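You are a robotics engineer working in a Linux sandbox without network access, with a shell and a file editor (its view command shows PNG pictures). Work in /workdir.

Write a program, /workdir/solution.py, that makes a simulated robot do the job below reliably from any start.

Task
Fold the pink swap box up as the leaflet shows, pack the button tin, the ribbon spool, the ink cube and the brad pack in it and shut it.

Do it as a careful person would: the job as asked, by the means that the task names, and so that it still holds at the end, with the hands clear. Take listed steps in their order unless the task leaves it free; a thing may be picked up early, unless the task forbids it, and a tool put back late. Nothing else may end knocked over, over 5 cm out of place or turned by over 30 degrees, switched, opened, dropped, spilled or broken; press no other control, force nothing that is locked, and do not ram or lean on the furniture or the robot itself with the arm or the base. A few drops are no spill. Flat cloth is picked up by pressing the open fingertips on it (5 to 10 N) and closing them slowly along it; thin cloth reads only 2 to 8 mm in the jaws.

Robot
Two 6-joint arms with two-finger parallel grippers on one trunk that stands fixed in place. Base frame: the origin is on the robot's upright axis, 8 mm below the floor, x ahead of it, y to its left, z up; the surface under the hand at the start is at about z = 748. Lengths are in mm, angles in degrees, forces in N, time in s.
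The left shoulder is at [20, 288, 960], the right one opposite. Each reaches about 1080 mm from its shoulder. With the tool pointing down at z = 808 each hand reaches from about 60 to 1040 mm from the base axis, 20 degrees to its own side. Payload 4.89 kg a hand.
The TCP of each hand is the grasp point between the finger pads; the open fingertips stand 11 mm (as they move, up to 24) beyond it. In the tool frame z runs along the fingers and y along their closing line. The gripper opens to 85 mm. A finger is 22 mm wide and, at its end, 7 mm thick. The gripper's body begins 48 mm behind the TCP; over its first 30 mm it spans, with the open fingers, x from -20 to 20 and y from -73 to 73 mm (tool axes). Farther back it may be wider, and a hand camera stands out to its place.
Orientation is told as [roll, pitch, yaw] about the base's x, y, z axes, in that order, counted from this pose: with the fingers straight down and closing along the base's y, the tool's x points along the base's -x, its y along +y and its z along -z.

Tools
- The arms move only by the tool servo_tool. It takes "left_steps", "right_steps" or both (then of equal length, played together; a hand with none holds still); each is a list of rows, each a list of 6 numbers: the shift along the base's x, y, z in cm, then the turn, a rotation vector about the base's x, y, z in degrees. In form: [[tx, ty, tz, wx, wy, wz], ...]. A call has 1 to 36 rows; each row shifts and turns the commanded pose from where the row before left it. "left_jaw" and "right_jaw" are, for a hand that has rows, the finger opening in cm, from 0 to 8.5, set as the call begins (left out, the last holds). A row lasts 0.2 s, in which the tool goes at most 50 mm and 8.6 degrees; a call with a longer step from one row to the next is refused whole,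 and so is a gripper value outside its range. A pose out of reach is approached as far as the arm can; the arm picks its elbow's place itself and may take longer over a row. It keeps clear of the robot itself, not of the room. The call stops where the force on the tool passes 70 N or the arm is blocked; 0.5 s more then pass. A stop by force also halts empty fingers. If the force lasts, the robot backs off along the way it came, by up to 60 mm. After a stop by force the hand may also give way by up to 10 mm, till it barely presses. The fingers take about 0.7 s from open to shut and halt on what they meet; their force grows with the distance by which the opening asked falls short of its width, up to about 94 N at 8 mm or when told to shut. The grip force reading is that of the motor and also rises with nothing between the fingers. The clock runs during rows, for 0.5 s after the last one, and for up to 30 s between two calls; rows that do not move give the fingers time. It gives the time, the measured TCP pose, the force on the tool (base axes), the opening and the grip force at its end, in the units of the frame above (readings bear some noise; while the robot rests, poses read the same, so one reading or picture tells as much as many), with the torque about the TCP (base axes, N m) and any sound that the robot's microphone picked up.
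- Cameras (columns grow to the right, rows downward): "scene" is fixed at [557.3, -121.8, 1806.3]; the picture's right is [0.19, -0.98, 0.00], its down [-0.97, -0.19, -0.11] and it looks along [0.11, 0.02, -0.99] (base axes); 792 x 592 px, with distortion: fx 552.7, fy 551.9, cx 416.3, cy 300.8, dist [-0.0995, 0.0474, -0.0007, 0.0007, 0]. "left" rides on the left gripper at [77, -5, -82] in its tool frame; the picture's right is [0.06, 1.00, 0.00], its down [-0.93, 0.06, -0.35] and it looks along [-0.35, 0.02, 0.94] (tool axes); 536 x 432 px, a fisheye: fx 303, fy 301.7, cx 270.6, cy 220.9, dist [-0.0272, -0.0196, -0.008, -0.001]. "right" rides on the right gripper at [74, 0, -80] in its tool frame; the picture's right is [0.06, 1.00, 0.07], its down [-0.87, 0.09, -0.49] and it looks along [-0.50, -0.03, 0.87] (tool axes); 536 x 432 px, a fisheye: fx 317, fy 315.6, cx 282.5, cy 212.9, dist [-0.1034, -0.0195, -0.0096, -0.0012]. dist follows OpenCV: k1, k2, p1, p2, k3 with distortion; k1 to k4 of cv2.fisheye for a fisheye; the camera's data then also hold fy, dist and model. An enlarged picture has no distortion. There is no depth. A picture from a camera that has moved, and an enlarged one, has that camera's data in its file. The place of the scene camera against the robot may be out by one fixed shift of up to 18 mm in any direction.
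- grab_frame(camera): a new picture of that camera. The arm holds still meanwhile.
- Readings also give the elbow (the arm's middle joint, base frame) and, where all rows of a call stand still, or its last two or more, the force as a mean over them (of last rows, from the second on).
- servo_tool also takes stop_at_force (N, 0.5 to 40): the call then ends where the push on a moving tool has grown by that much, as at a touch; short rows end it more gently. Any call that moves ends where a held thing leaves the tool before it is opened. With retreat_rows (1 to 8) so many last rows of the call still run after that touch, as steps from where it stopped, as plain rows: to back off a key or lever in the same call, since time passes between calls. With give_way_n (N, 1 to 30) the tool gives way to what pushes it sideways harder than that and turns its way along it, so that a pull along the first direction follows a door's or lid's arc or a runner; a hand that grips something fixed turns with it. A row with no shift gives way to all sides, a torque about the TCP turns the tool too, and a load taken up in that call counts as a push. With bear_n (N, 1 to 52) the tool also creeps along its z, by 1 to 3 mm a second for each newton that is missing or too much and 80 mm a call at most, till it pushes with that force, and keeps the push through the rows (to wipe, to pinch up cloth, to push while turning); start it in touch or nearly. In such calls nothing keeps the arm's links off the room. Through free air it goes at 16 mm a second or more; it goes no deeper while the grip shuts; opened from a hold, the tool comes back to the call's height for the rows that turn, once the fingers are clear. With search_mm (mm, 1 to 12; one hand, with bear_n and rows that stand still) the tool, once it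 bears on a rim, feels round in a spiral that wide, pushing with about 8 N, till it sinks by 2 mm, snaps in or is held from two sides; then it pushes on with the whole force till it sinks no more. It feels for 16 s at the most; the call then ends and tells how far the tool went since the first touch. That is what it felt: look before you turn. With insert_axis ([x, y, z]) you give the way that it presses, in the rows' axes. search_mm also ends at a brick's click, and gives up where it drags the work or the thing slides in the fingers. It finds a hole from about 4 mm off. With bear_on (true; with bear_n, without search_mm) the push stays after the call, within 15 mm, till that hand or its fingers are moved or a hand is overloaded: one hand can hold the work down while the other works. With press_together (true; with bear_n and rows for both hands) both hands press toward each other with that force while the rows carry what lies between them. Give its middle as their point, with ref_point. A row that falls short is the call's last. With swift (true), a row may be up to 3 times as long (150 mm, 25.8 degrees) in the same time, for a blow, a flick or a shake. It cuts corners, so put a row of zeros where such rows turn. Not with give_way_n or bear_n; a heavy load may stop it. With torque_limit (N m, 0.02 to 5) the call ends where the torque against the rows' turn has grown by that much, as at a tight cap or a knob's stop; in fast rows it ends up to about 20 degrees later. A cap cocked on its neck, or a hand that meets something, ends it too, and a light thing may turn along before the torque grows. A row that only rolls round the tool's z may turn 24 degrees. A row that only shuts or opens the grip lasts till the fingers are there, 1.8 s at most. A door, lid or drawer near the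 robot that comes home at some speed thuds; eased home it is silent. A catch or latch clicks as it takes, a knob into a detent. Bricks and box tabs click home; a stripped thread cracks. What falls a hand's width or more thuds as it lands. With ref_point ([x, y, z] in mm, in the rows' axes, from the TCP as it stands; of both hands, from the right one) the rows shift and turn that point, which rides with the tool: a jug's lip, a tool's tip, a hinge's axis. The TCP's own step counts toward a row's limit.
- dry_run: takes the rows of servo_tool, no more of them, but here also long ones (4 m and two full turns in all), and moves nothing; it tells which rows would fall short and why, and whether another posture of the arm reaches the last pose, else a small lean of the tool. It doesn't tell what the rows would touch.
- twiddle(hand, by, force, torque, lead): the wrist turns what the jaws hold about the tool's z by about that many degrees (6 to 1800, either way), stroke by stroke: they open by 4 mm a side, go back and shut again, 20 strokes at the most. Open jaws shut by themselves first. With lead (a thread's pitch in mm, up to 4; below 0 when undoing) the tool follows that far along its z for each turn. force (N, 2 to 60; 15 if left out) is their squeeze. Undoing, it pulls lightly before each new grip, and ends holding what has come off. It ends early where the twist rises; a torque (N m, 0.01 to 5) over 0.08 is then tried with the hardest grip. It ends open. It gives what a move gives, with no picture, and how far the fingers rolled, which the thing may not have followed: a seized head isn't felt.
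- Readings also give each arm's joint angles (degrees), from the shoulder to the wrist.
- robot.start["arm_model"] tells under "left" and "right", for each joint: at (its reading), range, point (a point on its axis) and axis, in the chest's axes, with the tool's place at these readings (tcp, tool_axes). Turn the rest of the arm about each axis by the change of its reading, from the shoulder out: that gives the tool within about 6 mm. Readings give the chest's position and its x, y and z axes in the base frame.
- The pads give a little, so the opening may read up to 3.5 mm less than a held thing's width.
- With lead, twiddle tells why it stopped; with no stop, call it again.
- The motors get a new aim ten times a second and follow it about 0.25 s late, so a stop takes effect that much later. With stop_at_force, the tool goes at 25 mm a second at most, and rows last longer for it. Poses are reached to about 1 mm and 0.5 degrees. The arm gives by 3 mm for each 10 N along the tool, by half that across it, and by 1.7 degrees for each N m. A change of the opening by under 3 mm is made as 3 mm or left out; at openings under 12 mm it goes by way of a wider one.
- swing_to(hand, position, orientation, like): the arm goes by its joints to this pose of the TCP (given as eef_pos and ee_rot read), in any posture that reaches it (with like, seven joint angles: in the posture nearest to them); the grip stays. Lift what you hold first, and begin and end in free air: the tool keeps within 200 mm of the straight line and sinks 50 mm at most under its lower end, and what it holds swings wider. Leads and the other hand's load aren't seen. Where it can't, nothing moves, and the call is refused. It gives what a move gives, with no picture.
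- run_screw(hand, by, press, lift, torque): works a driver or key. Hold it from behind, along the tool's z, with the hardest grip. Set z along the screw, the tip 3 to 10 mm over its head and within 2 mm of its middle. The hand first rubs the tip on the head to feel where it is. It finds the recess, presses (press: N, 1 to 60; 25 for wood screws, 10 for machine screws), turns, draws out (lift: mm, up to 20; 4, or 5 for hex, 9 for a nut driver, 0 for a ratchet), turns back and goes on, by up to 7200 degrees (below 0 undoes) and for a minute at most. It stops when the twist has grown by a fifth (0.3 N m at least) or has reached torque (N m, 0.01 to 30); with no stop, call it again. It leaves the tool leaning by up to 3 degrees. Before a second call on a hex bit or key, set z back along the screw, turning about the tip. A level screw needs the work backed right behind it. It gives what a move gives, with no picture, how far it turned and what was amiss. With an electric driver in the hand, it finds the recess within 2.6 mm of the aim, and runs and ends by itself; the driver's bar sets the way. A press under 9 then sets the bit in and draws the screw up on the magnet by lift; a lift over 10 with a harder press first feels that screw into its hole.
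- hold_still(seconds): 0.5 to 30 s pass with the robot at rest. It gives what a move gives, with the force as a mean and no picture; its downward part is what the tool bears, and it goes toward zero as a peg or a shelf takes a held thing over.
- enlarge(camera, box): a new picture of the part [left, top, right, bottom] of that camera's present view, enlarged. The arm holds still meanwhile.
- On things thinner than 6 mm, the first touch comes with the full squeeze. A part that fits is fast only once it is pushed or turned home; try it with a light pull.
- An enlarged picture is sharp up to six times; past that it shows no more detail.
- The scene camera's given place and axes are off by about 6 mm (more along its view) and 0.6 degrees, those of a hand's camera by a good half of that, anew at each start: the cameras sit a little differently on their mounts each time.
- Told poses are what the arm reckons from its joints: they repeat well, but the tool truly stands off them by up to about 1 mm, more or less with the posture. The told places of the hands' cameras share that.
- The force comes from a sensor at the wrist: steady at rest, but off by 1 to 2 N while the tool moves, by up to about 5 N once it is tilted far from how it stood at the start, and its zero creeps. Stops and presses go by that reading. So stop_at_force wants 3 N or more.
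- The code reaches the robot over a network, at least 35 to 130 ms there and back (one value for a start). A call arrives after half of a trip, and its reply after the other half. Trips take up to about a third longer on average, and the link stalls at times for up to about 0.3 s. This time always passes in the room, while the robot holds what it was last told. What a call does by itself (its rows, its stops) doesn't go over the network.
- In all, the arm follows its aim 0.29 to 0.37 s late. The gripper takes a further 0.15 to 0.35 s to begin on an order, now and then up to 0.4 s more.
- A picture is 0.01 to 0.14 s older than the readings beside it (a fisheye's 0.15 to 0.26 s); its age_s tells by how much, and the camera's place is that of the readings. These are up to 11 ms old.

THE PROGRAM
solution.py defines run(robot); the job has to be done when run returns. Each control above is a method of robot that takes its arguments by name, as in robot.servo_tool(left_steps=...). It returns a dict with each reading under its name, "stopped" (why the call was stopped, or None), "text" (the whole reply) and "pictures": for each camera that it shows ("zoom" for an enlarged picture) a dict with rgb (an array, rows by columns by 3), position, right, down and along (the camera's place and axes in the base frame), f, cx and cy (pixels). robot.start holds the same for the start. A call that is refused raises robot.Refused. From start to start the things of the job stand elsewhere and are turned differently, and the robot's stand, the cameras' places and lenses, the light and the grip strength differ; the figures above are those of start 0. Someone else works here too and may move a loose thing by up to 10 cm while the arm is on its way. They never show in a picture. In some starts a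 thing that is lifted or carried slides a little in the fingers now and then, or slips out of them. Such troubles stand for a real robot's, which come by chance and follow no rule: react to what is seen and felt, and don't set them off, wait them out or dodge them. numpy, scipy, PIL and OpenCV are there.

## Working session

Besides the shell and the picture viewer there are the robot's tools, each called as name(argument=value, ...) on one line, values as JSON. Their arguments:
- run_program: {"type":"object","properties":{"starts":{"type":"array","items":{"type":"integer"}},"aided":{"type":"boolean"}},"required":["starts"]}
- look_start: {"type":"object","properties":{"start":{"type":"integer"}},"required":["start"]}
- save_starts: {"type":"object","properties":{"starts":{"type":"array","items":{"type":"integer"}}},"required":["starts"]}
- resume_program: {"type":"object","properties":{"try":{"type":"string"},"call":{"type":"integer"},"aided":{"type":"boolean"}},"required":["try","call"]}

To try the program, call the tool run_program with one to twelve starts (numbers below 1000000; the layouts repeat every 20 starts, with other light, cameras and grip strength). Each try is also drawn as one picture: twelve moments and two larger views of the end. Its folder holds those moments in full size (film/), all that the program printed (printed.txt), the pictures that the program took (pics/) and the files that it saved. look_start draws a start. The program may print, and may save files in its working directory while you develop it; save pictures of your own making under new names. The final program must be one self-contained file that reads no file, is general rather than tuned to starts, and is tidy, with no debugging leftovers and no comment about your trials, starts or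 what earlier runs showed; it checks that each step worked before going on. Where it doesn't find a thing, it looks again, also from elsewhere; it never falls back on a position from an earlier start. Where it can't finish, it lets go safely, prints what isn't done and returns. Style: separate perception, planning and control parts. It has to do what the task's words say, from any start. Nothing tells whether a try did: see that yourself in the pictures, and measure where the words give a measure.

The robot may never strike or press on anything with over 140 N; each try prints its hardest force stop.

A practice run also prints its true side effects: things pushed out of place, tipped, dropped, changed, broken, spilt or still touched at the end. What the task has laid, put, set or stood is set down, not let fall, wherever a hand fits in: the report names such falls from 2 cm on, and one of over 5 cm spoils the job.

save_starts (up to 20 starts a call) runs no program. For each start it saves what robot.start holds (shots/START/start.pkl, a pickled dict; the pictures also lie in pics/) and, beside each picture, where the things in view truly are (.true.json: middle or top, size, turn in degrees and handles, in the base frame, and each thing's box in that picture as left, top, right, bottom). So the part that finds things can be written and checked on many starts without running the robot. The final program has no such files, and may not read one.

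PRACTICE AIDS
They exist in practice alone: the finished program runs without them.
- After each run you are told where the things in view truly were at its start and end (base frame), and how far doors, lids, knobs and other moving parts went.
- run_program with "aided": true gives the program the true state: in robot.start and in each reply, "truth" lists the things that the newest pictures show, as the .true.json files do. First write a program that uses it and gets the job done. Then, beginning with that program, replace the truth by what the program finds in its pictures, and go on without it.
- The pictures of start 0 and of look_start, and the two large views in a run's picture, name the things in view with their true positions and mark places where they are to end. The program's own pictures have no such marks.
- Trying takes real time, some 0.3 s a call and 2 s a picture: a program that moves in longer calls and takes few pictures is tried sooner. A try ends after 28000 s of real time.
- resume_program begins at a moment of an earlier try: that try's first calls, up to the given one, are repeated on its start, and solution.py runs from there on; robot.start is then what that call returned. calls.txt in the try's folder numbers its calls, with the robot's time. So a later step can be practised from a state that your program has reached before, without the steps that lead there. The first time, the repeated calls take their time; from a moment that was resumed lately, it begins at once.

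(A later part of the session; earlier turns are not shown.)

```bash
cd /workdir && wc -l src/* && cat src/50_rig* 
```

```text
   111 src/00_head.py
   216 src/10_models.py
   104 src/20_see.py
   248 src/21_seebox.py
   138 src/22_seethings.py
   387 src/30_routes.py
   306 src/40_plan.py
   196 src/50_rig.py
    41 src/55_eyes.py
   495 src/60_job.py
  2242 total
# ======================================================================================
# Control: the robot
# ======================================================================================

class Rig:
    """Moves the hands through poses and keeps the newest readings."""

    ROWS = 36
    GIVE = 0.4
    CLEAR = 280.0

    def __init__(self, robot):
        self.robot, self.now, self.heard = robot, robot.start, ""
        self.arms = {hand: Arm(hand, robot.start) for hand in HANDS}
        self.aims = {hand: self.pose(hand) for hand in HANDS}

    def pose(self, hand):
        pose = shift(*self.now[hand + "_eef_pos"])
        pose[:3, :3] = Rotation.from_euler("xyz", self.now[hand + "_ee_rot"], degrees=True).as_matrix()
        return pose @ DOWN

    def force(self, hand):
        return np.array(self.now[hand + "_ft_force"], float)

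    def gap(self, hand):
        return float(self.now[hand + "_opening"])

    def balls(self):
        parts = [self.arms[hand].balls(self.pose(hand), self.gap(hand)) for hand in HANDS]
        return np.vstack([centres for centres, _ in parts]), np.hstack([radii for _, radii in parts])

    def note(self, reply):
        self.now = reply
        self.heard += "".join(line for line in reply["text"].splitlines() if "heard" in line)

    def wait(self, seconds):
        self.note(self.robot.hold_still(seconds=seconds))

    def play(self, tracks, jaws=None, **options):
        """Run one row for each pose."""
        jaws = {hand + "_jaw": gap / 10 for hand, gap in (jaws or {}).items()}
        count = max(map(len, tracks.values()))
        tracks = {hand: track + track[-1:] * (count - len(track)) for hand, track in tracks.items()}
        done = 0
        while done < count:
            part = {hand: [self.aims[hand]] + track[done:done + self.ROWS]
                    for hand, track in tracks.items()}
            rows = {hand + "_steps": [[*(move / 10).tolist(), *spin.tolist()]
                                      for move, spin in map(difference, poses, poses[1:])]
                    for hand, poses in part.items()}
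            self.note(self.robot.servo_tool(**rows, **jaws, **options))
            stopped, short = self.now["stopped"], "out of reach" in self.now["text"]
            if stopped or short:
                return self.recover(stopped, {hand: track[done:] for hand, track in tracks.items()})
            self.aims.update({hand: poses[-1] for hand, poses in part.items()})
            done += self.ROWS

    def recover(self, stopped, tracks):
        """A call also ends when a panel slips off the fingers; then the rest of it is still run."""
        rest = {hand: [self.aims[hand]] for hand in HANDS}
        for hand in HANDS:
            load = self.force(hand) * (np.linalg.norm(self.force(hand)) > 8)
            self.aims[hand] = shift(*(-self.GIVE * load)) @ self.pose(hand)
        if "left the tool" not in self.now["text"]:
            raise Blocked(stopped or "a pose was out of reach")
        row = re.search(r"stopped in row (\d+)", self.now["text"])
        for hand, track in tracks.items():
            rest[hand] = track[min(int(row[1]) if row else self.ROWS, len(track)) - 1:]
        self.move(rest)

    def move(self, paths, jaws=None, stride=45.0, swing=8.0, **options):
        """Lead each hand through its poses, by at most stride mm and swing degrees a row."""
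        tracks = {}
        for hand, path in paths.items():
            tracks[hand] = []
            for start, end in zip([self.aims[hand], *path], path):
                move, spin = difference(start, end)
                count = int(max(np.linalg.norm(move) / stride, np.linalg.norm(spin) / swing)) + 1
                for k in np.arange(1, count + 1) / count:
                    pose = turn(spin, k) @ start
                    pose[:3, 3] = start[:3, 3] + k * move
                    tracks[hand].append(pose)
        self.play(tracks, jaws, **options)

    def travel(self, goals, jaws=None, swift=True):
        """Go through free air, then take the measured poses as the commanded ones."""
        stride, swing = (70.0, 16.0) if swift else (40.0, 7.0)
        tracks = {}
        for hand, goal in goals.items():
            way = [self.aims[hand]] + self.arms[hand].glide(self.aims[hand], goal, 12)
            longest = np.linalg.norm(list(map(difference, way, way[1:])), axis=-1).max(axis=0)
            count = int(12 * (longest / (stride, swing)).max()) + 1
            tracks[hand] = self.arms[hand].glide(self.aims[hand], goal, count) + [goal]
        if len(tracks) == 2:
            _, lag = stagger(self.arms, {hand: [self.aims[hand]] + tracks[hand] for hand in HANDS})
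            tracks = {hand: [self.aims[hand]] * delay + tracks[hand] for hand, delay in zip(HANDS, (-lag, lag))}
        self.play(tracks, jaws, **({"swift": True} if swift else {}))
        for hand in goals:
            self.aims[hand] = self.pose(hand)

    def jaws(self, hand, gap, rows=2):
        self.play({hand: [self.aims[hand]] * rows}, {hand: gap})

    def feel(self, hand, way, unloaded, push):
        """Inch along a way till the hand pushes about as hard as wanted; gives the shift made."""
        start = self.aims[hand]
        for _ in range(2):
            missing = push - (unloaded - self.force(hand)) @ way
            if abs(missing) > 1.5:
                self.move({hand: [shift(*(way * np.clip(0.6 * missing, -2, 2))) @ self.aims[hand]] * 2})
        if (unloaded - self.force(hand)) @ way < 1.0:
            self.move({hand: [start]})
        return (self.aims[hand] - start)[:3, 3]

    def follow(self, hand, route, *names):
        """Run the named legs of a route, or all of them."""
        offset = np.zeros(3)
        for leg in (route[name] for name in names or route):
            start, unloaded = self.aims[hand], self.force(hand)
            poses = [shift(*offset) @ pose for pose in leg.poses]
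            guard = {"stop_at_force": leg.limit} if leg.limit else {}
            self.move({hand: poses}, {hand: leg.gap}, leg.stride, leg.swing, **guard)
            if leg.push:
                offset += self.feel(hand, unit((poses[-1] - start)[:3, 3]), unloaded, leg.push)
            if leg.dwell:
                self.wait(leg.dwell)

    def press(self, hand, pose, force):
        """Come down on something and bear on it by the arm's own springiness."""
        unloaded, depth = self.force(hand), self.GIVE * force
        self.move({hand: [above(pose, height) for height in (8, 3, -2, -depth / 2, -depth, -depth)]}, {hand: 0.0})
        for _ in range(2):
            missing = force - (self.force(hand) - unloaded)[2]
            if missing > 0.2 * force:
                depth += 1.2 * self.GIVE * min(missing, force / 2)
                self.move({hand: [above(pose, -depth)] * 2})
        if not 0.4 * force < (self.force(hand) - unloaded)[2] < force + 25:
            raise Blocked("the holding hand did not meet the card where it was seen")

    def tow(self, hand, way, force):
        """Follow a way as much higher or lower as keeps up an upward pull; gives its true end."""
        unloaded, lift = self.force(hand), self.GIVE * force
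        for pose in way + way[-1:]:
            self.move({hand: [above(pose, lift)] * 2}, stride=8.0)
            lift += self.GIVE * np.clip(force - (unloaded - self.force(hand))[2], -10, force)
        return above(way[-1], lift - self.GIVE * force)

    def relax(self, hand, force):
        """Bear on only lightly."""
        depth = self.pose(hand)[2, 3] - self.aims[hand][2, 3]
        self.move({hand: [above(self.aims[hand], depth - self.GIVE * force)]})

    def lower(self, hand, pose, force):
        """Go slowly toward a pose; tells whether a touch ended the move."""
        try:
            self.play({hand: [pose]}, stop_at_force=force)
        except Blocked:
            return True
        return False

    def holding(self, hand):
        return self.now[hand + "_grasp_force"] > 8.0

    def grip(self, hand, width):
        """Narrow the jaws step by step, so that they squeeze no harder than they need to."""
        for gap in np.arange(width + 1.5, width - 9, -3.1):
            self.jaws(hand, gap, 3)
            if self.holding(hand):
                return
        raise Blocked("the fingers closed on nothing")

    def retrace(self, hand, way):
        """Go back along the part of a way that the hand has come."""
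        reached = np.linalg.norm((np.array(way) - self.aims[hand])[:, :3, 3], axis=1).argmin()
        self.move({hand: way[reached::-1]})

    def set_down(self, hand, pose):
        """Lower what the hand holds till it stands, let go and draw the fingers off it."""
        if not self.holding(hand):
            raise Blocked("the thing slipped out of the fingers")
        self.move({hand: [above(pose, 14)]}, stride=20.0)
        self.lower(hand, above(pose, -5), 4.0)
        self.jaws(hand, self.gap(hand) + 8, 3)
        self.move({hand: [behind(pose, 20), behind(pose, 65)]})

    def withdraw(self, table, hands=HANDS):
        """Let go of any card, back off and rise; a hand that pins the box down goes last."""
        for hand in sorted(hands, key=lambda hand: self.force(hand)[2]):
            height = self.aims[hand][2, 3] - table
            if height < self.CLEAR:
                with contextlib.suppress(Blocked):
                    self.jaws(hand, OPEN if height > 120 else min(self.gap(hand) + 14, OPEN), 3)
                    clear = behind(self.aims[hand], 90)
                    self.move({hand: [clear, above(clear, max(table + self.CLEAR - clear[2, 3], 0))]}, stride=25.0)
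```

```bash
cd /workdir && cat src/60_job*
```

```text
# ======================================================================================
# The job
# ======================================================================================

WORK_AREA = 650.0, 0.0, 745.0
TRIES = 5
ANY_FOLD = range(0, 126, 2)
SIDEWAYS = -45, 0, 45, 135, 180, 225
FRONT_AT_REST = {"front wall": 50.0, "wall top": 38.0}
LID_SCAN = {"back wall": range(0, 94, 3), "lid": range(-2, 100, 3)}


class Bench:
    """What is known of the things on the table, kept up to date by looking."""

    def __init__(self, rig, planner):
        self.rig, self.planner, self.eyes = rig, planner, Eyes(rig)
        self.box, self.settled = Box(*WORK_AREA, 0.0), set()
        self.leaflet, self.items = None, {}

    @property
    def table(self):
        return self.box.place[2]

    def go(self, goals):
        self.rig.travel(goals, dict.fromkeys(goals, OPEN))

    def park(self, aside=210.0):
        self.go({hand: self.planner.park(hand, self.table, aside) for hand in HANDS})

    def pictures(self, points, margin=45.0, hands=HANDS, back=190.0, height=295.0):
        """Views of some points from the scene camera and from the hands' lookouts."""
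        self.go({hand: self.planner.home(hand, self.box.place, back, height) for hand in hands})
        around = (points[::5, None] + circle(margin)).reshape(-1, 3)
        return [self.eyes.grab(camera, around) for camera in ("scene", *hands)]

    def align(self, box, views, doubt):
        """Fit the flat box and the cameras' mounts; doubt is how far off the table's height may be."""
        self.eyes.learn_colours(box, views)
        return BoxFit(box, views, height=doubt, mounts=self.eyes.mounts).run((20, 14, 8, 5, 3, 3))

    def find_blank(self, doubt, views=()):
        """Search the table for the flat box; new pictures are taken with the arms out of the way."""
        for aside in (320.0, 210.0, ASIDE):
            if not views:
                self.park(aside)
                views = [self.eyes.grab(camera) for camera in self.eyes.mounts]
            self.eyes.mounts.update({camera: np.zeros(6) for camera in self.eyes.mounts})
            scene = [view for view in views if view.camera == "scene"]
            box = self.align(search_box(self.box, scene, 450, range(0, 360, 4)), views, doubt)
            if agreement(box, views) > SURE:
                self.box = box
                return
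            views = ()
        raise Trouble("the flat box is not to be seen")

    def calibrate(self, doubt, *yaws):
        """Learn how the cameras sit, from views of the blank; one hand also looks down at each yaw."""
        for _ in range(3):
            hand, views = self.planner.nearest(self.box.place), self.pictures(self.box.points())
            for yaw in yaws:
                self.go({hand: self.planner.overhead(hand, self.box.place, yaw),
                         OTHER[hand]: self.planner.home(OTHER[hand], self.box.place, 330)})
                views.append(self.eyes.grab(hand))
            box = self.align(self.box, views, doubt)
            if min(agreement(box, [view]) for view in views) > SURE:
                self.box = box
                return
            self.find_blank(doubt)
        raise Trouble("the cameras do not agree on where the box is")

    def look(self, *scans, hands=HANDS, back=190.0):
        """Measure the box anew, from farther off if the first pictures do not show it."""
        extremes = [{name: angles[end] for ranges in scans for name, angles in ranges.items()}
                    for end in (0, -1)]
        points = np.vstack([self.box.folded(folds).points() for folds in ({}, *extremes)])
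        for farther, margin in ((0, 45.0), (90, 150.0), (200, 200.0)):
            views = self.pictures(points, margin, hands, back + farther, 295 + farther / 3)
            found = track_box(self.box, views, scans, self.settled)
            if found:
                self.box = found
                return views
        raise Trouble("the box is not to be seen")

    def glance(self, hands):
        """A last look from where the hands are; gives the small correction that it calls for."""
        views, before = [self.eyes.grab(hand) for hand in hands], self.box.pose
        bent = [name for name, fold in self.box.folds.items() if abs(fold) > 10 and name not in self.settled]
        found = BoxFit(self.box, views, bent).run((5, 3))
        if agreement(found, views) < 0.35 or np.abs(found.place - self.box.place).max() > 5:
            raise Blocked("the box is no longer where it was")
        self.box.place = found.place
        return found.pose @ inverse(before)

    def spot(self, name, view, centre, half):
        """Look for a supply about a place, and note where it is."""
        level = CARD if self.in_box(centre) else BOARD
        item = find_item(view, name, np.array([*centre[:2], self.table + level]), half)
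        if item:
            self.items[name] = item
        return item

    def in_box(self, place):
        return bool(on_panel("base", carry(inverse(self.box.pose), place[:3])))

    def packed(self, name):
        return np.linalg.norm(self.items[name].place - slot(self.box, name)[:3, 3]) < 15

    def haunts(self, name):
        """Where to look for a supply: from where it was to the box, else by the others, else anywhere."""
        if name in self.items:
            last, box = self.items[name].place, self.box.place[:3]
            return (last, 190), ((last + box) / 2, np.linalg.norm(last - box) / 2 + 200)
        if self.items:
            return [(item.place, 190) for item in self.items.values()]
        return [] if SUPPLIES[name].round else [(self.box.place, 600)]

    def survey(self, *names):
        """Find the leaflet and these supplies, from various sides if need be; gives the scene view."""
        for aside in (210.0, ASIDE, 320.0):
            self.park(aside)
            scene = self.eyes.grab("scene")
            if self.leaflet is None:
                self.leaflet = find_leaflet(scene, self.box)
            for view in itertools.chain([scene], map(self.eyes.grab, HANDS)):
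                names = [name for name in names
                         if not any(self.spot(name, view, *haunt) for haunt in self.haunts(name))]
                if self.leaflet is not None and not names:
                    return scene
        raise Trouble("the leaflet or one of the supplies is not to be seen")


class Job:
    def __init__(self, robot):
        self.rig = Rig(robot)
        self.planner = Planner(self.rig.arms)
        self.bench = Bench(self.rig, self.planner)
        self.sides, self.unsure = SIDES, []

    @property
    def box(self):
        return self.bench.box

    def expect(self, folds):
        self.bench.box = self.box.folded(folds)

    def steps(self):
        """Each step with its name; a step is given its count of earlier tries and tells if it is done."""
        yield "find the box", self.get_ready
        yield "raise one side", functools.partial(self.raise_side, 0)
        yield "raise the other side", functools.partial(self.raise_side, 1)
        for ear in EARS:
            yield f"fold in the {ear}", functools.partial(self.fold_ear, ear)
        for side in SIDES:
            yield f"square the {side}", functools.partial(self.square_side, side)
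        yield "raise the front wall", self.raise_front
        yield "lock the front wall over the ears", self.lock_front
        yield "raise the back wall", self.raise_back
        yield "fold the lid's wings and flap", self.shape_lid
        for name in SUPPLIES:
            yield f"pack the {name}", functools.partial(self.pack, name)
        yield "shut the box", self.shut

    def attempt(self, step):
        reason = "it did not come out right"
        for tries in range(TRIES):
            try:
                if step(tries):
                    return
            except Blocked as hitch:
                reason = str(hitch)
                self.rig.withdraw(self.bench.table)
                self.bench.look(*self.unsure)
        raise Trouble(reason)

    # ---- moves that several steps share

    def tap(self, spot, force):
        """Press a fingertip on a spot given in the box's axes; tells how high it is felt to lie."""
        hand, spot = self.planner.nearest(self.box.place), carry(self.box.pose, spot)
        pose = self.planner.overhead(hand, spot, 0, fingertip(0))
        self.rig.travel({hand: above(pose, HOVER), OTHER[hand]: self.planner.home(OTHER[hand], spot, 330)},
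                        {hand: 0.0})
        self.rig.press(hand, pose, force)
        height = self.rig.pose(hand)[2, 3] - fingertip(0)
        self.rig.move({hand: [above(pose, 5), above(pose, HOVER)]})
        return height

    def make_room(self, edge, *choices):
        """Slide the box, if need be, to where a panel's edge lies free and some routes are in reach."""
        move = self.planner.roomier(self.box, [edge], choices)
        routes = either_way(slide_routes(self.box, move))
        if not (move.any() and routes):
            return
        homes = {hand: self.planner.home(hand, self.box.place, 330) for hand in HANDS}
        score, hand, route, _ = max((self.planner.beside(self.box, routes, hand, homes[OTHER[hand]])
                                     for hand in HANDS), key=lambda stage: stage.score)
        if score > 0:
            self.bench.go({**homes, hand: route["near"].poses[0]})
            self.rig.follow(hand, corrected(route, self.bench.glance(HANDS)))
            self.bench.box = self.box.moved(*move[:2])
            self.bench.look()

    def take_places(self, stage):
        """One hand comes to the start of its route and the other over its hold; both are then put right."""
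        if stage.score < CRAMPED:
            raise Blocked("the arms have no room for it")
        worker, holder, first = stage.worker, OTHER[stage.worker], next(iter(stage.route.values()))
        self.rig.travel({worker: first.poses[0], holder: hover(stage.hold)},
                        {worker: first.gap, holder: 0.0})
        correction = self.bench.glance(HANDS)
        return stage._replace(route=corrected(stage.route, correction), hold=correction @ stage.hold)

    def pin(self, stage, force=32.0):
        self.rig.press(OTHER[stage.worker], stage.hold, force)

    def release(self, stage):
        self.rig.move({OTHER[stage.worker]: [above(stage.hold, 8), hover(stage.hold)]})

    def work(self, routes, *passing):
        """Run one of the routes on the pinned box, whose panels pass through the given folds."""
        stage = self.planner.pair(self.box, either_way(routes), base_holds(self.box), swept(self.box, *passing))
        stage = self.take_places(stage)
        self.pin(stage)
        self.rig.follow(stage.worker, stage.route)
        self.release(stage)

    def check(self, folds):
        self.expect(folds)
        self.bench.look(*self.unsure)
        return self.box.folds

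    # ---- the steps

    def get_ready(self, tries):
        self.bench.find_blank(10.0, [] if tries else list(self.bench.eyes.first.values()))
        self.bench.calibrate(10.0)
        self.box.place[2] = self.tap(CARD * Z, 16.0) - CARD
        self.bench.calibrate(0.3, -85, 85)
        scene = self.bench.survey(*reversed(SUPPLIES))
        self.bench.look()
        outlines = self.bench.leaflet, find_board(scene, self.box, self.bench.items.values())
        self.planner.furnish(self.box, *outlines, find_table(scene, self.box, outlines))
        self.sides = sorted(SIDES, key=self.handiness, reverse=True)
        return True

    def handiness(self, side):
        """How easily a side can be raised with the box where it is."""
        routes = list(side_routes(self.box, side, 167, 0.0))
        stage = self.planner.pair(self.box, either_way(routes), base_holds(self.box), swept(self.box, {side: 160}))
        return min(stage.score, 20) - np.linalg.norm(self.planner.roomier(self.box, [side], [routes])) / 15

    def raise_side(self, index, tries):
        side = self.sides[index]
        ears = family([side])[1:]
        self.unsure = [{side: ANY_FOLD}] + [{ear: range(-60, 40, 2)} for ear in ears]
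        again = self.box.folds[side] > 60
        self.make_room(side, side_routes(self.box, side, 167, 0.0))
        self.work(side_routes(self.box, side, 167 + 3 * again, 6.0 + 4 * again), {side: 90}, {side: 160})
        return self.check({side: 93.0, **dict.fromkeys(ears, -40.0)})[side] > 88

    def fold_ear(self, ear, tries):
        self.unsure = [{ear: ANY_FOLD}]
        bend = 157 + 5 * (self.box.folds[ear] > 60)
        self.work(ear_routes(self.box, ear, bend), *({ear: fold} for fold in (90, 120, bend)))
        return self.check({ear: 89.0, PANELS[ear].parent: 85.0})[ear] > 82

    def square_side(self, side, tries):
        self.unsure = []
        if self.box.folds[side] < 89:
            self.work(side_routes(self.box, side, 99, 3.0))
            self.check({side: 90.0})
        return self.box.folds[side] > 86.5

    def raise_front(self, tries):
        self.unsure = [{"front wall": range(0, 96, 4), "wall top": range(0, 96, 4)}]
        self.make_room("inner wall", front_raise_routes(self.box), front_lock_routes(self.box.folded(FRONT_AT_REST)))
        self.work(front_raise_routes(self.box), {"front wall": 90}, {"front wall": 90, "wall top": 80})
        return self.check(FRONT_AT_REST)["front wall"] > 35

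    def lock_front(self, tries):
        self.unsure = [dict(zip(FRONT, (range(38, 96, 4), range(30, 96, 12), range(0, 100, 8))))]
        keep_off = swept(self.box, *(dict(zip(FRONT, (90, 90, fold))) for fold in (0, 45)))
        routes, holds = either_way(front_lock_routes(self.box)), base_holds(self.box, SIDEWAYS)
        stage = self.take_places(self.planner.pair(self.box, routes, holds, keep_off, sequel=tab_press))
        self.pin(stage, 22.0)
        worker, helper = stage.worker, OTHER[stage.worker]
        self.rig.follow(worker, stage.route, "near", "roll", "turn")
        try:
            self.seat_tabs(stage)
        finally:
            self.rig.move({helper: [above(self.rig.aims[helper], 15), hover(self.rig.aims[helper])]})
            self.rig.follow(worker, stage.route, "open", "leave")
        locked = dict.fromkeys(FRONT, 90.0)
        if self.check(locked)["front wall"] < 84 or ("click" not in self.rig.heard and tries < 2):
            return False
        self.expect({**locked, **dict.fromkeys(SIDES + EARS[::2], 90.0)})
        self.bench.settled.update(TRAY)
        return True

    def seat_tabs(self, stage):
        """One hand squeezes the doubled wall flat, and eases its grip once the other bears on the top."""
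        worker, helper, press = stage.worker, OTHER[stage.worker], tab_press(self.box, stage.hold)
        self.rig.relax(helper, 5.0)
        for _ in range(3):
            self.rig.follow(worker, stage.route, "clasp", "rock")
            if self.rig.gap(worker) < 4 * CARD:
                break
        else:
            raise Blocked("the tabs wedge on the base")
        self.rig.move({helper: [above(stage.hold, 75), above(press, 20)]})
        for force in (30.0, 37.0, 44.0):
            self.rig.follow(worker, stage.route, "squeeze")
            self.rig.press(helper, press, force)
            self.rig.follow(worker, stage.route, "ease")
            if "click" in self.rig.heard:
                return self.rig.jaws(worker, 16.0, 3)
            self.rig.move({helper: [above(press, 10)]})

    def raise_back(self, tries):
        self.unsure = [{"back wall": range(0, 64, 2), "lid": range(-4, 50, 2)}]
        self.make_room("flap", back_routes(self.box))
        self.work(back_routes(self.box), {"back wall": 85, "lid": 15})
        self.check(LID_AT_REST)
        return self.box.reach("flap")[1] > 60

    def spin(self, hand, panel):
        pose = self.rig.aims[hand]
        score, move, yaw = self.planner.spin(panel, self.box, hand, pose)
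        if score < 2 * CRAMPED:
            raise Blocked(f"the arms have no room to fold the {panel}")
        self.rig.follow(hand, {"spin": spin_leg(self.box, pose, yaw, move)})
        self.bench.box = self.box.moved(*move[:2], yaw)

    def shape_lid(self, tries):
        """One hand holds the lid upright and turns the box so that the other can get at each wing."""
        self.unsure = [LID_SCAN] + [{name: ANY_FOLD} for name in (*WINGS, "flap")]
        if self.box.folds["flap"] < 40:
            hand = self.take_lid()
            try:
                self.look_past(hand)
                for wing in WINGS:
                    self.fold_wing(hand, wing)
            except Blocked:
                self.rig.withdraw(self.bench.table, [OTHER[hand]])
                self.rig.follow(hand, lid_release_route(self.box, self.rig.aims[hand]))
                raise
            self.fold_flap(hand)
        return self.check({**LID_AT_REST, "flap": 66.0})["flap"] >= 40

    def take_lid(self):
        """Pinch the upright lid, and pull the back wall square with it so that its crease is set.

        The wall is then let back to where its springs balance, with its foot just off the table.
        """
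        stage = self.take_places(self.planner.lid_stage(self.box))
        hand, held, eased = stage.worker, lid_raised(self.box, 90), balanced(self.box)
        self.pin(stage)
        self.rig.follow(hand, stage.route)
        if self.rig.gap(hand) < 1.0:
            raise Blocked("the fingers missed the lid")
        top = self.rig.tow(hand, wall_arc(held, self.rig.aims[hand], 90), 5.0)
        self.rig.wait(4.0)
        self.rig.move({hand: wall_arc(lid_upright(held, 90), above(top, 3), eased.folds["back wall"])}, stride=8.0)
        self.release(stage)
        self.bench.box = eased
        return hand

    def look_past(self, hand, *scans):
        """Look with the free hand; the lid stands upright in the other, which tells how the back wall leans.

        From one side it can only be told whether a wing is folded at all.
        """
        about = {name: round(self.box.folds[name]) for name in UPRIGHT}
        nearby = {name: range(fold - 21, fold + 22, 3) for name, fold in about.items()}
        self.bench.look(nearby, *scans, hands=[OTHER[hand]], back=330)
        out = carry(inverse(self.box.hinge("back wall")), self.rig.pose(hand)[:3, 3])[0]
        wall = np.degrees(np.arccos(np.clip(out / PANELS["back wall"].length, 0, 0.95)))
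        self.bench.box = lid_upright(self.box, wall)
        self.expect({wing: 90.0 * (self.box.folds[wing] > 45) for wing in WINGS})

    def fold_wing(self, hand, wing):
        worker = OTHER[hand]
        for _ in range(2):
            if self.box.folds[wing]:
                break
            self.spin(hand, wing)
            route = self.planner.wing_stage(wing, self.box, hand, self.rig.aims[hand]).route
            self.rig.travel({worker: route["near"].poses[0]}, {worker: 0.0})
            self.rig.follow(worker, route)
            self.expect({wing: 91.0})
            self.look_past(hand, {wing: ANY_FOLD})
        if not self.box.folds[wing]:
            raise Blocked(f"the {wing} does not stay folded")

    def fold_flap(self, hand):
        self.spin(hand, "flap")
        self.look_past(hand)
        stage = self.planner.flap_stage(self.box, hand, self.rig.aims[hand])
        self.rig.travel({OTHER[hand]: hover(stage.hold)}, {OTHER[hand]: 0.0})
        self.pin(stage)
        self.rig.follow(hand, stage.route)
        self.release(stage)

    def pack(self, name, tries):
        self.unsure = []
        self.planner.admit_to_board()
        if tries:
            self.bench.survey(name)
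            if self.bench.packed(name):
                return True
        hand, route = self.hover_over(name)
        start, take = route["take"].poses
        self.rig.move({hand: [start] * 2}, {hand: route["take"].gap})
        if self.rig.lower(hand, take, 6.0):
            raise Blocked(f"the fingers met something on their way down to the {name}")
        self.rig.grip(hand, SUPPLIES[name].width)
        try:
            self.rig.move({hand: route["carry"].poses})
            self.bench.glance(HANDS)
        except Blocked:
            self.rig.retrace(hand, route["carry"].poses)
            self.rig.set_down(hand, take)
            raise
        self.rig.set_down(hand, *route["put"].poses)
        self.rig.follow(hand, route, "leave")
        self.bench.spot(name, self.bench.eyes.grab(hand), slot(self.box, name)[:3, 3], 40)
        return self.bench.packed(name)

    def hover_over(self, name):
        """Bring a hand over a supply and look again, till it is seen to lie still."""
        for _ in range(4):
            item = self.bench.items[name]
            others = [other for other in self.bench.items.values() if other is not item]
            score, hand, route, _ = self.planner.fetch(self.box, item, others)
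            if score < -25:
                raise Blocked(f"no hand can get at the {name}")
            self.bench.go({hand: route["near"].poses[0],
                           OTHER[hand]: self.planner.park(OTHER[hand], self.bench.table, ASIDE)})
            self.rig.move({hand: route["near"].poses[1:] * 2})
            seen = self.bench.spot(name, self.bench.eyes.grab(hand), item.place, 140)
            if seen is None:
                raise Blocked(f"the {name} is no longer where it was")
            period = 90 if SUPPLIES[name].width == SUPPLIES[name].length else 180
            twist = (seen.yaw - item.yaw + period / 2) % period - period / 2
            if np.linalg.norm(seen.place - item.place) < 10 and abs(twist) < 12:
                correction = shift(*seen.place) @ turn(Z, twist) @ shift(*-item.place)
                route["carry"].poses[0] = correction @ route["carry"].poses[0]
                return hand, {**route, **corrected({"take": route["take"]}, correction)}
        raise Blocked(f"the {name} does not lie still")

    def shut(self, tries):
        self.unsure = [LID_SCAN]
        self.bench.settled.update((*WINGS, "flap"))
        self.bench.look()
        if self.box.folds["back wall"] + self.box.folds["lid"] < 150:
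            self.tuck_lid_in()
        else:
            self.tap((0, -52, 53), 20.0)
        self.rig.wait(3.0)
        self.expect({"back wall": 88.0, "lid": 94.0})
        views = self.bench.look(LID_SCAN)
        folds = self.box.folds
        if folds["back wall"] > 75 and folds["lid"] > 65:
            folds["back wall"] = 88.0
            folds["lid"] = lid_fold(self.box, views)
        return folds["back wall"] + folds["lid"] > 178

    def tuck_lid_in(self):
        """One hand brings the lid over; the other first backs the box, then leads the flap in."""
        stage = self.take_places(self.planner.shut_stage(self.box))
        lid, tuck = stage.route, tuck_route(self.box, stage.hold)
        worker, helper = stage.worker, OTHER[stage.worker]
        self.rig.move({helper: [above(stage.hold, height) for height in (8, 2, -3.5)]})
        self.rig.follow(worker, lid, *itertools.takewhile(lambda name: name != "enter", lid))
        self.rig.follow(helper, tuck, "near", "bend")
        self.rig.play({worker: lid["enter"].poses, helper: tuck["enter"].poses}, stop_at_force=25.0)
        self.rig.follow(helper, tuck, "away")
        self.rig.follow(worker, lid, "down")
        self.rig.follow(helper, tuck, "press")
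        self.rig.follow(worker, lid, "leave")
        self.rig.follow(helper, tuck, "leave")


def run(robot):
    job = Job(robot)
    steps_left = list(job.steps())
    try:
        while steps_left:
            job.attempt(steps_left[0][1])
            steps_left.pop(0)
        print("The box is folded, packed and shut.")
    except (Trouble, Blocked, robot.Refused) as trouble:
        job.rig.withdraw(job.bench.table)
        print(f"Stopped: {trouble}. Not done: " + "; ".join(name for name, _ in steps_left) + ".")
```

```bash
cd /workdir && cat src/40_plan* ; cat src/55*; cat mk.sh rs.sh q.sh p.sh mock.sh
```

```text
# ======================================================================================
# Planning: which hand does what, and in which posture
# ======================================================================================

Stage = namedtuple("Stage", "score worker route hold")
NO_STAGE = Stage(-np.inf, None, None, None)
AMPLE, CRAMPED = 40.0, -12.0
HOVER = 100.0
ASIDE = 440.0


def flipped(route):
    return {name: leg._replace(poses=[pose @ turn(Z, 180) for pose in leg.poses])
            for name, leg in route.items()}


def corrected(route, correction):
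    return {name: leg._replace(poses=[correction @ pose for pose in leg.poses])
            for name, leg in route.items()}


def either_way(routes):
    return [variant for route in routes for variant in (route, flipped(route))]


def hover(hold):
    return behind(above(hold, 15), HOVER)


def poses_of(route):
    return np.array([pose for leg in route.values() for pose in leg.poses])


def swept(box, *passing):
    """Points of the card above the table, as it stands and as it passes through some folds."""
    return np.vstack([box.folded(folds).raised_points() for folds in ({}, *passing)])


def apart(centres, radii, others, other_radii):
    """For each set of balls (sets x balls x 3), its distance from the other balls."""
    gaps = np.full(len(centres), np.inf)
    for radius in np.unique(other_radii):
        tree = cKDTree(others[..., other_radii == radius, :].reshape(-1, 3))
        near = tree.query(centres, distance_upper_bound=radius + radii.max() + 2 * AMPLE)[0]
        gaps = np.minimum(gaps, (near - radii - radius).reshape(len(centres), -1).min(axis=1))
    return gaps


def comfort(*margins):
    """One score from several margins: mainly the worst, which is below 0 if the plan fails."""
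    margins = np.array(np.broadcast_arrays(*margins), float)
    return np.minimum(margins.min(axis=0), AMPLE) + 0.05 * (np.minimum(margins, 2 * AMPLE) - 2 * AMPLE).mean(axis=0)


def stagger(arms, tracks):
    """The clearance between two moving arms, and by how many rows the right should lag for it."""
    (left, radii), (right, _) = (arms[hand].balls(tracks[hand], 60.0) for hand in HANDS)
    gaps = np.array([apart(right, radii, balls, radii) for balls in left])
    rows = np.arange(-len(right), len(left) + len(right))

    def clearance(lag):
        passing = gaps[np.clip(rows, 0, len(left) - 1), np.clip(rows - lag, 0, len(right) - 1)]
        return min(passing.min(), 30) - abs(lag) / 10

    return max((clearance(lag), lag) for lag in range(-len(right), len(left) + 1))


class Planner:
    def __init__(self, arms):
        self.arms = arms
        self.leaflet = self.obstacles = self.outlines = self.ground = self.aisle = None

    def furnish(self, box, leaflet, board, ground):
        """Take note of the leaflet, which leans back from its foot, the loaded board and the table.

        There may be a wall beside the table, so the arms should not swing out much beyond these.
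        """
        foot, rim = (np.pad(along_outline(outline, 12.0), ((0, 0), (0, 1)), constant_values=box.place[2])
                     for outline in (leaflet, board))
        slope = Z + 0.45 * unit(foot.mean(axis=0) * (1, 1, 0))
        self.leaflet = np.vstack([foot + height * slope for height in range(0, 300, 12)])
        self.obstacles = cKDTree(np.vstack([self.leaflet, rim + 15 * Z]))
        self.outlines = [(leaflet, 35.0), (board, 0.0)]
        self.ground = ground
        self.aisle = min(ground[:, 1].min() - 130, -590), max(ground[:, 1].max() + 130, 590)

    def admit_to_board(self):
        self.obstacles = cKDTree(self.leaflet)

    def park(self, hand, table, aside=210.0):
        """A pose near the trunk, out of the scene camera's way."""
        return shift(400, aside * self.arms[hand].mirror[1], table + 310) @ tilt(15, 180) @ DOWN

    def home(self, hand, place, back=190.0, height=295.0):
        """A pose above everything on the table from which the hand's camera looks at a place."""
        arm = self.arms[hand]
        way = arm.shoulder[:2] - place[:2]
        stand = shift(max(back, np.linalg.norm(way) - 780), -50 * arm.mirror[1], height)
        poses = (shift(*place[:3]) @ turn(Z, atan2(way[1], way[0]) - aside * arm.mirror[1]) @ stand
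                 for aside in range(0, 181, 5))
        pose = next(pose for pose in poses if np.linalg.norm(pose[:2, 3] - arm.shoulder[:2]) > 330)
        if abs(pose[1, 3]) > 470 and back > 200:
            return self.home(hand, place, back - 20, height)
        return pose @ tilt(15) @ turn(Z, 180) @ DOWN

    def nearest(self, place):
        return min(HANDS, key=lambda hand: np.linalg.norm(self.arms[hand].shoulder - place[:3]))

    def overhead(self, hand, place, yaw, height=230.0):
        """An upright pose over a place; at yaw 0 the camera is on the shoulder's side."""
        way = place[:2] - self.arms[hand].shoulder[:2]
        return shift(*place[:3]) @ shift(z=height) @ turn(Z, atan2(way[1], way[0]) + yaw) @ DOWN

    def room(self, centres, radii, table):
        """How far each set of balls keeps from the obstacles, the aisle's sides and the table top."""
        things = self.obstacles.query(centres, distance_upper_bound=200)[0] - radii
        sides = np.minimum(centres[..., 1] - self.aisle[0], self.aisle[1] - centres[..., 1]) - radii
        height = (centres[..., 2] - radii - table)[..., FINGER_BALLS:]
        margins = 2 * things, AMPLE + sides / 2, 4 * height
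        return np.min([margin.reshape(len(centres), -1).min(axis=1) for margin in margins], axis=0)

    def judge(self, hand, route, table):
        """A route's margins to the arm's limits and to the room, and the balls that it sweeps."""
        arm, poses = self.arms[hand], poses_of(route)
        parts = [arm.balls(leg.poses, leg.gap) for leg in route.values()]
        centres, radii = np.vstack([centres for centres, _ in parts]), parts[0][1]
        return 2 * arm.ease(poses), self.room(centres[None], radii, table)[0], centres, radii

    def pair(self, box, routes, holds, keep_off, workers=HANDS, sequel=None):
        """The best way for one hand to run one of the routes while the other takes one of the holds.

        sequel(box, hold) gives a pose that the holding hand must be able to take next.
        """
        best = NO_STAGE
        later = [[sequel(box, hold) for hold in holds]] if sequel else []
        paths = np.stack([hover(holds), (hover(holds) + holds) / 2, holds, *later], axis=1)
        card = cKDTree(keep_off)
        for worker in workers:
            arm = self.arms[OTHER[worker]]
            centres, radii = arm.balls(paths, 0.0)
            ease, room = 2 * arm.ease(paths), self.room(centres, radii, box.place[2])
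            free = 3 * (card.query(centres[:, :3, :HAND_BALLS], distance_upper_bound=90)[0] - radii[:HAND_BALLS]).min(axis=(1, 2))
            usable = np.argsort(-comfort(ease, room, free))[:400]
            for route in routes:
                reach, space, track, sizes = self.judge(worker, route, box.place[2])
                if min(reach, space) < best.score:
                    continue
                gaps = apart(centres[usable, 2:], radii, track, sizes)
                gaps = np.minimum(gaps, apart(centres[usable, :2], radii, track[[0, 1, -1]], sizes))
                scores = comfort(reach, space, ease[usable], room[usable], free[usable], gaps)
                scores -= 20 * (1 + holds[usable, 2, 2])
                if scores.max() > best.score + 2:
                    stage = Stage(scores.max(), worker, route, holds[usable[scores.argmax()]])
                    stage = stage._replace(score=min(stage.score, 10 + self.crossing(box, stage)))
                    best = max(best, stage, key=lambda option: option.score)
        return best

    def crossing(self, box, stage):
        """The clearance between the arms on their ways from their lookouts to a stage and back."""
        clearances = []
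        for pose in poses_of(stage.route)[[0, -1]]:
            goals = {stage.worker: pose, OTHER[stage.worker]: hover(stage.hold)}
            tracks = {hand: [self.home(hand, box.place)] for hand in HANDS}
            for hand, track in tracks.items():
                track += self.arms[hand].glide(track[0], goals[hand], 7)
            clearances.append(stagger(self.arms, tracks)[0])
        return min(clearances)

    def beside(self, box, routes, worker, other):
        """The best of the routes for one hand while the other stands at a given pose."""
        centres, radii = self.arms[OTHER[worker]].balls([other], 0.0)
        stages = []
        for route in routes:
            reach, space, track, sizes = self.judge(worker, route, box.place[2])
            score = comfort(reach, space, apart(centres, radii, track, sizes)[0])
            stages.append(Stage(score, worker, route, None))
        return max(stages, key=lambda stage: stage.score)

    def passage(self, box, hand, goal, other):
        """The margin of a hand's way in to a goal, past the box and the other hand."""
        arm = self.arms[hand]
        centres, radii = arm.balls(arm.glide(self.home(hand, box.place, 330), goal, 12), 30.0)
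        card = (cKDTree(box.points()).query(centres)[0] - radii).min()
        return 15 + 2 * min(card, apart(*self.arms[OTHER[hand]].balls([other], 0.0), centres, radii)[0])

    def wing_stage(self, wing, box, hand, pose):
        return self.beside(box, either_way(wing_routes(box, wing)), OTHER[hand], pose)

    def flap_stage(self, box, hand, pose):
        return self.pair(box, list(flap_routes(box, pose)), base_holds(box), box.raised_points(), [hand])

    def shut_stage(self, box):
        return self.pair(box, either_way(shut_routes(box)), wall_holds(box), np.zeros((0, 3)))

    def margins(self, panel, box, hand, pose):
        """The margins for folding a wing or the flap while a hand at this pose holds the lid.

        The box stays as it stands for the flap, so it must suit the packing and the shutting too.
        """
        if panel in WINGS:
            stage = self.wing_stage(panel, box, hand, pose)
            yield stage.score
            yield self.passage(box, OTHER[hand], stage.route["near"].poses[0], pose)
        else:
            rest = lid_raised(box, 40).folded({"flap": 66.0})
            yield self.card_room(rest)
            stage = self.flap_stage(box, hand, pose)
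            yield stage.score
            yield self.passage(box, OTHER[hand], hover(stage.hold), pose)
            yield self.shut_stage(rest).score

    def spin(self, panel, box, hand, pose):
        """The shift and turn of the held box that suit the folding of a panel best, with their score."""
        move, best = self.roomier(box, radius=170.0), (-np.inf, 0)
        for yaw in sorted(range(-300, 301, 15), key=abs):
            leg, cost = spin_leg(box, pose, yaw, move), abs(yaw) / 40
            reach, space, _, _ = self.judge(hand, {"spin": leg}, box.place[2])
            score = min(15 + reach, space, AMPLE)
            if reach <= 0 or score - cost <= best[0]:
                continue
            for margin in self.margins(panel, box.moved(*move[:2], yaw), hand, leg.poses[-1]):
                score = min(score, margin)
                if score - cost <= best[0]:
                    break
            best = max(best, (score - cost, yaw))
        return best[0], move, best[1]

    def lid_stage(self, box):
        """The best way to take hold of the lid, in view of the folds to be made with that grip."""
        keep_off, holds, held = swept(box, UPRIGHT), base_holds(box), balanced(box)
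        panels = [wing for wing in WINGS if box.folds[wing] < 45] + ["flap"]
        stages = sorted((self.pair(box, [route], holds, keep_off, [hand])
                         for route in either_way(lid_routes(box)) for hand in HANDS), key=lambda stage: -stage.score)
        best, outlook = stages[0], -np.inf
        for stage in stages:
            pose = held.sheet("lid") @ inverse(lid_raised(box, 90).sheet("lid")) @ stage.route["pinch"].poses[0]
            score = min(stage.score, AMPLE / 2)
            for panel in panels:
                if score > outlook:
                    score = min(score, self.spin(panel, held, stage.worker, pose)[0])
            if score > outlook:
                best, outlook = stage, score
        return best

    def card_room(self, box):
        """The margin by which the open box keeps off the leaflet and from over the supplies."""
        points = box.raised_points()
        return min(2 * (self.obstacles.query(points)[0].min() - 8), outside(self.outlines[-1][0], points).min() - 25)

    def roomier(self, box, edges=(), choices=(), radius=125.0):
        """The shift of the box that leaves room round it and at some panels' edges.

        It also brings one route out of each of the choices within a hand's reach.
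        """
        moves = level_grid(np.zeros(3), 210, 15).reshape(-1, 3)
        moves = moves[(outside(self.ground, box.place[:3] + moves) < -60) | ~moves.any(axis=1)]
        zones = np.vstack([carry(box.hinge(name), circle(1.0) * (25, 50, 0) + (PANELS[name].length + 8) * X)
                           for name in edges] + [carry(box.pose, circle(radius))])
        card, places = box.points()[::2], box.place[:3] + moves
        margins = [(-outside(self.ground, places) - 45) / 2]
        for outline, keep in self.outlines:
            margins.append(2 * (outside(outline, zones + moves[:, None]).min(axis=1) - keep))
            now = min(outside(outline, card).min(), 12.0)
            passing = [outside(outline, card + part * moves[:, None]).min(axis=1) for part in (0.2, 0.4, 0.7, 1.0)]
            margins.append(AMPLE + 10 * np.minimum(np.min(passing, axis=0) - now + 1, 0))
        strain = 0.0
        for arm in self.arms.values():
            far = np.linalg.norm((places - arm.shoulder)[:, :2], axis=1)
            near = np.linalg.norm((zones + moves[:, None] - arm.shoulder)[..., :2], axis=-1).min(axis=1)
            strain += np.maximum(far - 780, 0) + np.maximum(390 - near, 0)
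        shifts = np.array([shift(*move) for move in moves])[:, None]
        for routes in choices:
            margins.append(np.max([1.5 * arm.ease(shifts @ poses_of(route))
                                   for route in either_way(routes) for arm in self.arms.values()], axis=0))
        return moves[np.argmax(comfort(*margins) - strain / 3 - np.linalg.norm(moves, axis=1) / 8 - 4 * moves.any(axis=1))]

    def fetch(self, box, item, others):
        """The best way to carry a supply into the box, low over whatever lies between."""
        things = np.vstack([box.raised_points()] + [item_points(other) for other in others])
        near, plan = cKDTree(things), cKDTree(things[:, :2])
        width, best = SUPPLIES[item.name].width, NO_STAGE
        fingers = [(x, side * (width / 2 + y), 12) for x in (-8, 0, 8) for y in (10, 15) for side in (-1, 1)]
        for (take, put), hand in itertools.product(grips(box, item), HANDS):
            cost = 150 * (1 + take[2, 2]) + 6 * (hand != self.nearest(item.place))
            if AMPLE - cost <= best.score or self.arms[hand].ease([[take], [put]]).min() < 0:
                continue
            way = [take] + self.arms[hand].glide(take, put, int(np.linalg.norm((put - take)[:3, 3]) / 25) + 3)
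            under = plan.query_ball_point([pose[:2, 3] for pose in way], 80.0)
            way = [above(pose, (things[k, 2] - item.place[2]).max(initial=10) + 10 + take[2, 3] - pose[2, 3])
                   for pose, k in zip(way, under)]
            high = shift(*(50 * unit(self.arms[hand].shoulder - take[:3, 3]) + 80 * Z))
            route = {"near": Leg([high @ behind(take, HOVER), behind(take, HOVER)], OPEN),
                     "take": Leg([behind(take, 30), take], width + 18),
                     "carry": Leg(way, width),
                     "put": Leg([put], width),
                     "leave": Leg([behind(put, HOVER), high @ behind(put, HOVER)], OPEN)}
            reach, space, track, sizes = self.judge(hand, route, box.place[2])
            body = 3 * (near.query(track, distance_upper_bound=120)[0] - sizes)[:, FINGER_BALLS:].min()
            gap = 4 * (near.query(carry(take, fingers))[0].min() - 5)
            parked = self.arms[OTHER[hand]].balls([self.park(OTHER[hand], box.place[2], ASIDE)], OPEN)
            score = comfort(reach, space, body, gap, apart(*parked, track, sizes)[0]) - cost - np.linalg.norm(difference(take, put)[1]) / 40
            if score > best.score:
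                best = Stage(score, hand, route, None)
        return best


class Eyes:
    """Takes pictures, and keeps what has been learnt of each camera's mount and colour cast."""

    def __init__(self, rig):
        self.rig, pictures = rig, rig.now["pictures"]
        self.mounts = {camera: np.zeros(6) for camera in pictures}
        self.colours = {camera: np.array([(0.3, 0.05), (0.0, -0.2)], np.float32) for camera in pictures}
        self.first = {camera: self.view(camera, picture) for camera, picture in pictures.items()}
        self.first_poses = {hand: rig.pose(hand) for hand in HANDS}

    def view(self, camera, picture):
        view = View(camera, picture, self.rig.balls(), self.mounts)
        view.tell_pink(*self.colours[camera])
        return view

    def grab(self, camera, points=None):
        """A new picture, enlarged round the points if any are given and they are in sight."""
        if points is not None:
            first = self.first[camera]
            if camera in HANDS:
                points = carry(self.first_poses[camera] @ inverse(self.rig.pose(camera)), points)
            pixels = np.clip(first.project(points), 0, first.clear.shape[::-1]).astype(int)
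            if np.ptp(pixels, axis=0).min() > 60:
                box = [*pixels.min(axis=0).tolist(), *pixels.max(axis=0).tolist()]
                return self.view(camera, self.rig.robot.enlarge(camera=camera, box=box)["pictures"]["zoom"])
        return self.view(camera, self.rig.robot.grab_frame(camera=camera)["pictures"][camera])

    def learn_colours(self, box, views):
        """Learn how the flat box and the table round it look in each camera."""
        card, grid = box.points(), level_grid(box.place[:3], 400, 15).reshape(-1, 3)
        table = grid[np.abs(outside(hull(card), grid) - 30) < 20]
        for camera, colours in self.colours.items():
            own = [view for view in views if view.camera == camera]
            for index, points in enumerate((card, table)):
                samples = np.vstack([view.sample(view.chroma, points)[view.shows(points)] for view in own])
                if len(samples) > 50:
                    colours[index] = np.median(samples, axis=0)
            for view in own:
                view.tell_pink(*colours)


#!/bin/bash
# mk.sh            -> clean solution ; mk.sh dev [FIX] [UNTIL] -> with logging
cd /workdir; cat src/*.py > solution.py
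if [ "$1" = dev ]; then cat dev/aid.py dev/wrap.py >> solution.py; echo "FIX=${2:-0};UNTIL='$3'" >> solution.py; fi
python3 -m py_compile solution.py
#!/bin/bash
# rs.sh statefile FIX < main
cd /workdir; ./mk.sh dev ${2:-0}; echo "SAVED='$(base64 -w0 runs/$1.pkl)'" >> solution.py; cat dev/res.py - >> solution.py; python3 -m py_compile solution.py
#!/bin/bash
# condensed logs: only steps with retries / stops, plus key numbers
for s in "$@"; do d=$(ls -d /workdir/runs/*_start$s | sort -V | tail -1); python3 - $d <<'P'
import sys,re
d=sys.argv[1];t=re.sub(r' +',' ',open(d+'/log.txt').read()).replace('[ ','[');S=t.split('\n#')[1:]
print('==',d.split('/')[-1],open(d+'/printed.txt').read().strip()[:90])
head=lambda s:s.split(' t=')[0].strip()
for i,s in enumerate(S):
    nxt=head(S[i+1]) if i+1<len(S) else ''
    retry=re.fullmatch(r'(raise_side \d|(?!raise_side)[a-z_ ]+) \d',nxt)
    odd=retry or 'BLOCKED' in s or 'None' in s or re.search(r'STOP@\d+ (?!.*left the tool)',s) or re.search(r'moved \[[^\]]*\d\d\.',s)
    if odd: print('#'+re.sub(r'\s*\n\s*',' ¶ ',s)[:900])
A=[float(x) for x in re.findall(r'\n L\d+[^\n]*? (0\.\d\d|1\.00) ',t)];G=[float(x) for x in re.findall(r' gl \S+ (\d\.\d\d)',t)]
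print('  looks min',min(A,default=0),'glance min',min(G,default=0),'| squeezes',t.count(':squeeze'),'rocks',t.count('clasp+rock'),'| wings',re.findall(r'dwell \S+ \S+[^\n]*?([lr]w=1\d\d)',t),'| end',re.findall(r'\n L\d+([^\n]*)',t)[-1])
P
done
#!/bin/bash
d=$(ls -d /workdir/runs/*_start$1 | sort -V | tail -1); echo $d; grep -v '^ *$' $d/log.txt | sed 's/  */ /g;s/\[ /[/g' | cut -c1-${W:-400}
#!/bin/bash
export OMP_NUM_THREADS=1 OPENBLAS_NUM_THREADS=1; cd /workdir
echo ${@:-$(seq 0 19)} | xargs -n1 -P2 python3 dev/mock2.py 2>&1 | grep -v "^ " | tail -40 | sort -sn
```

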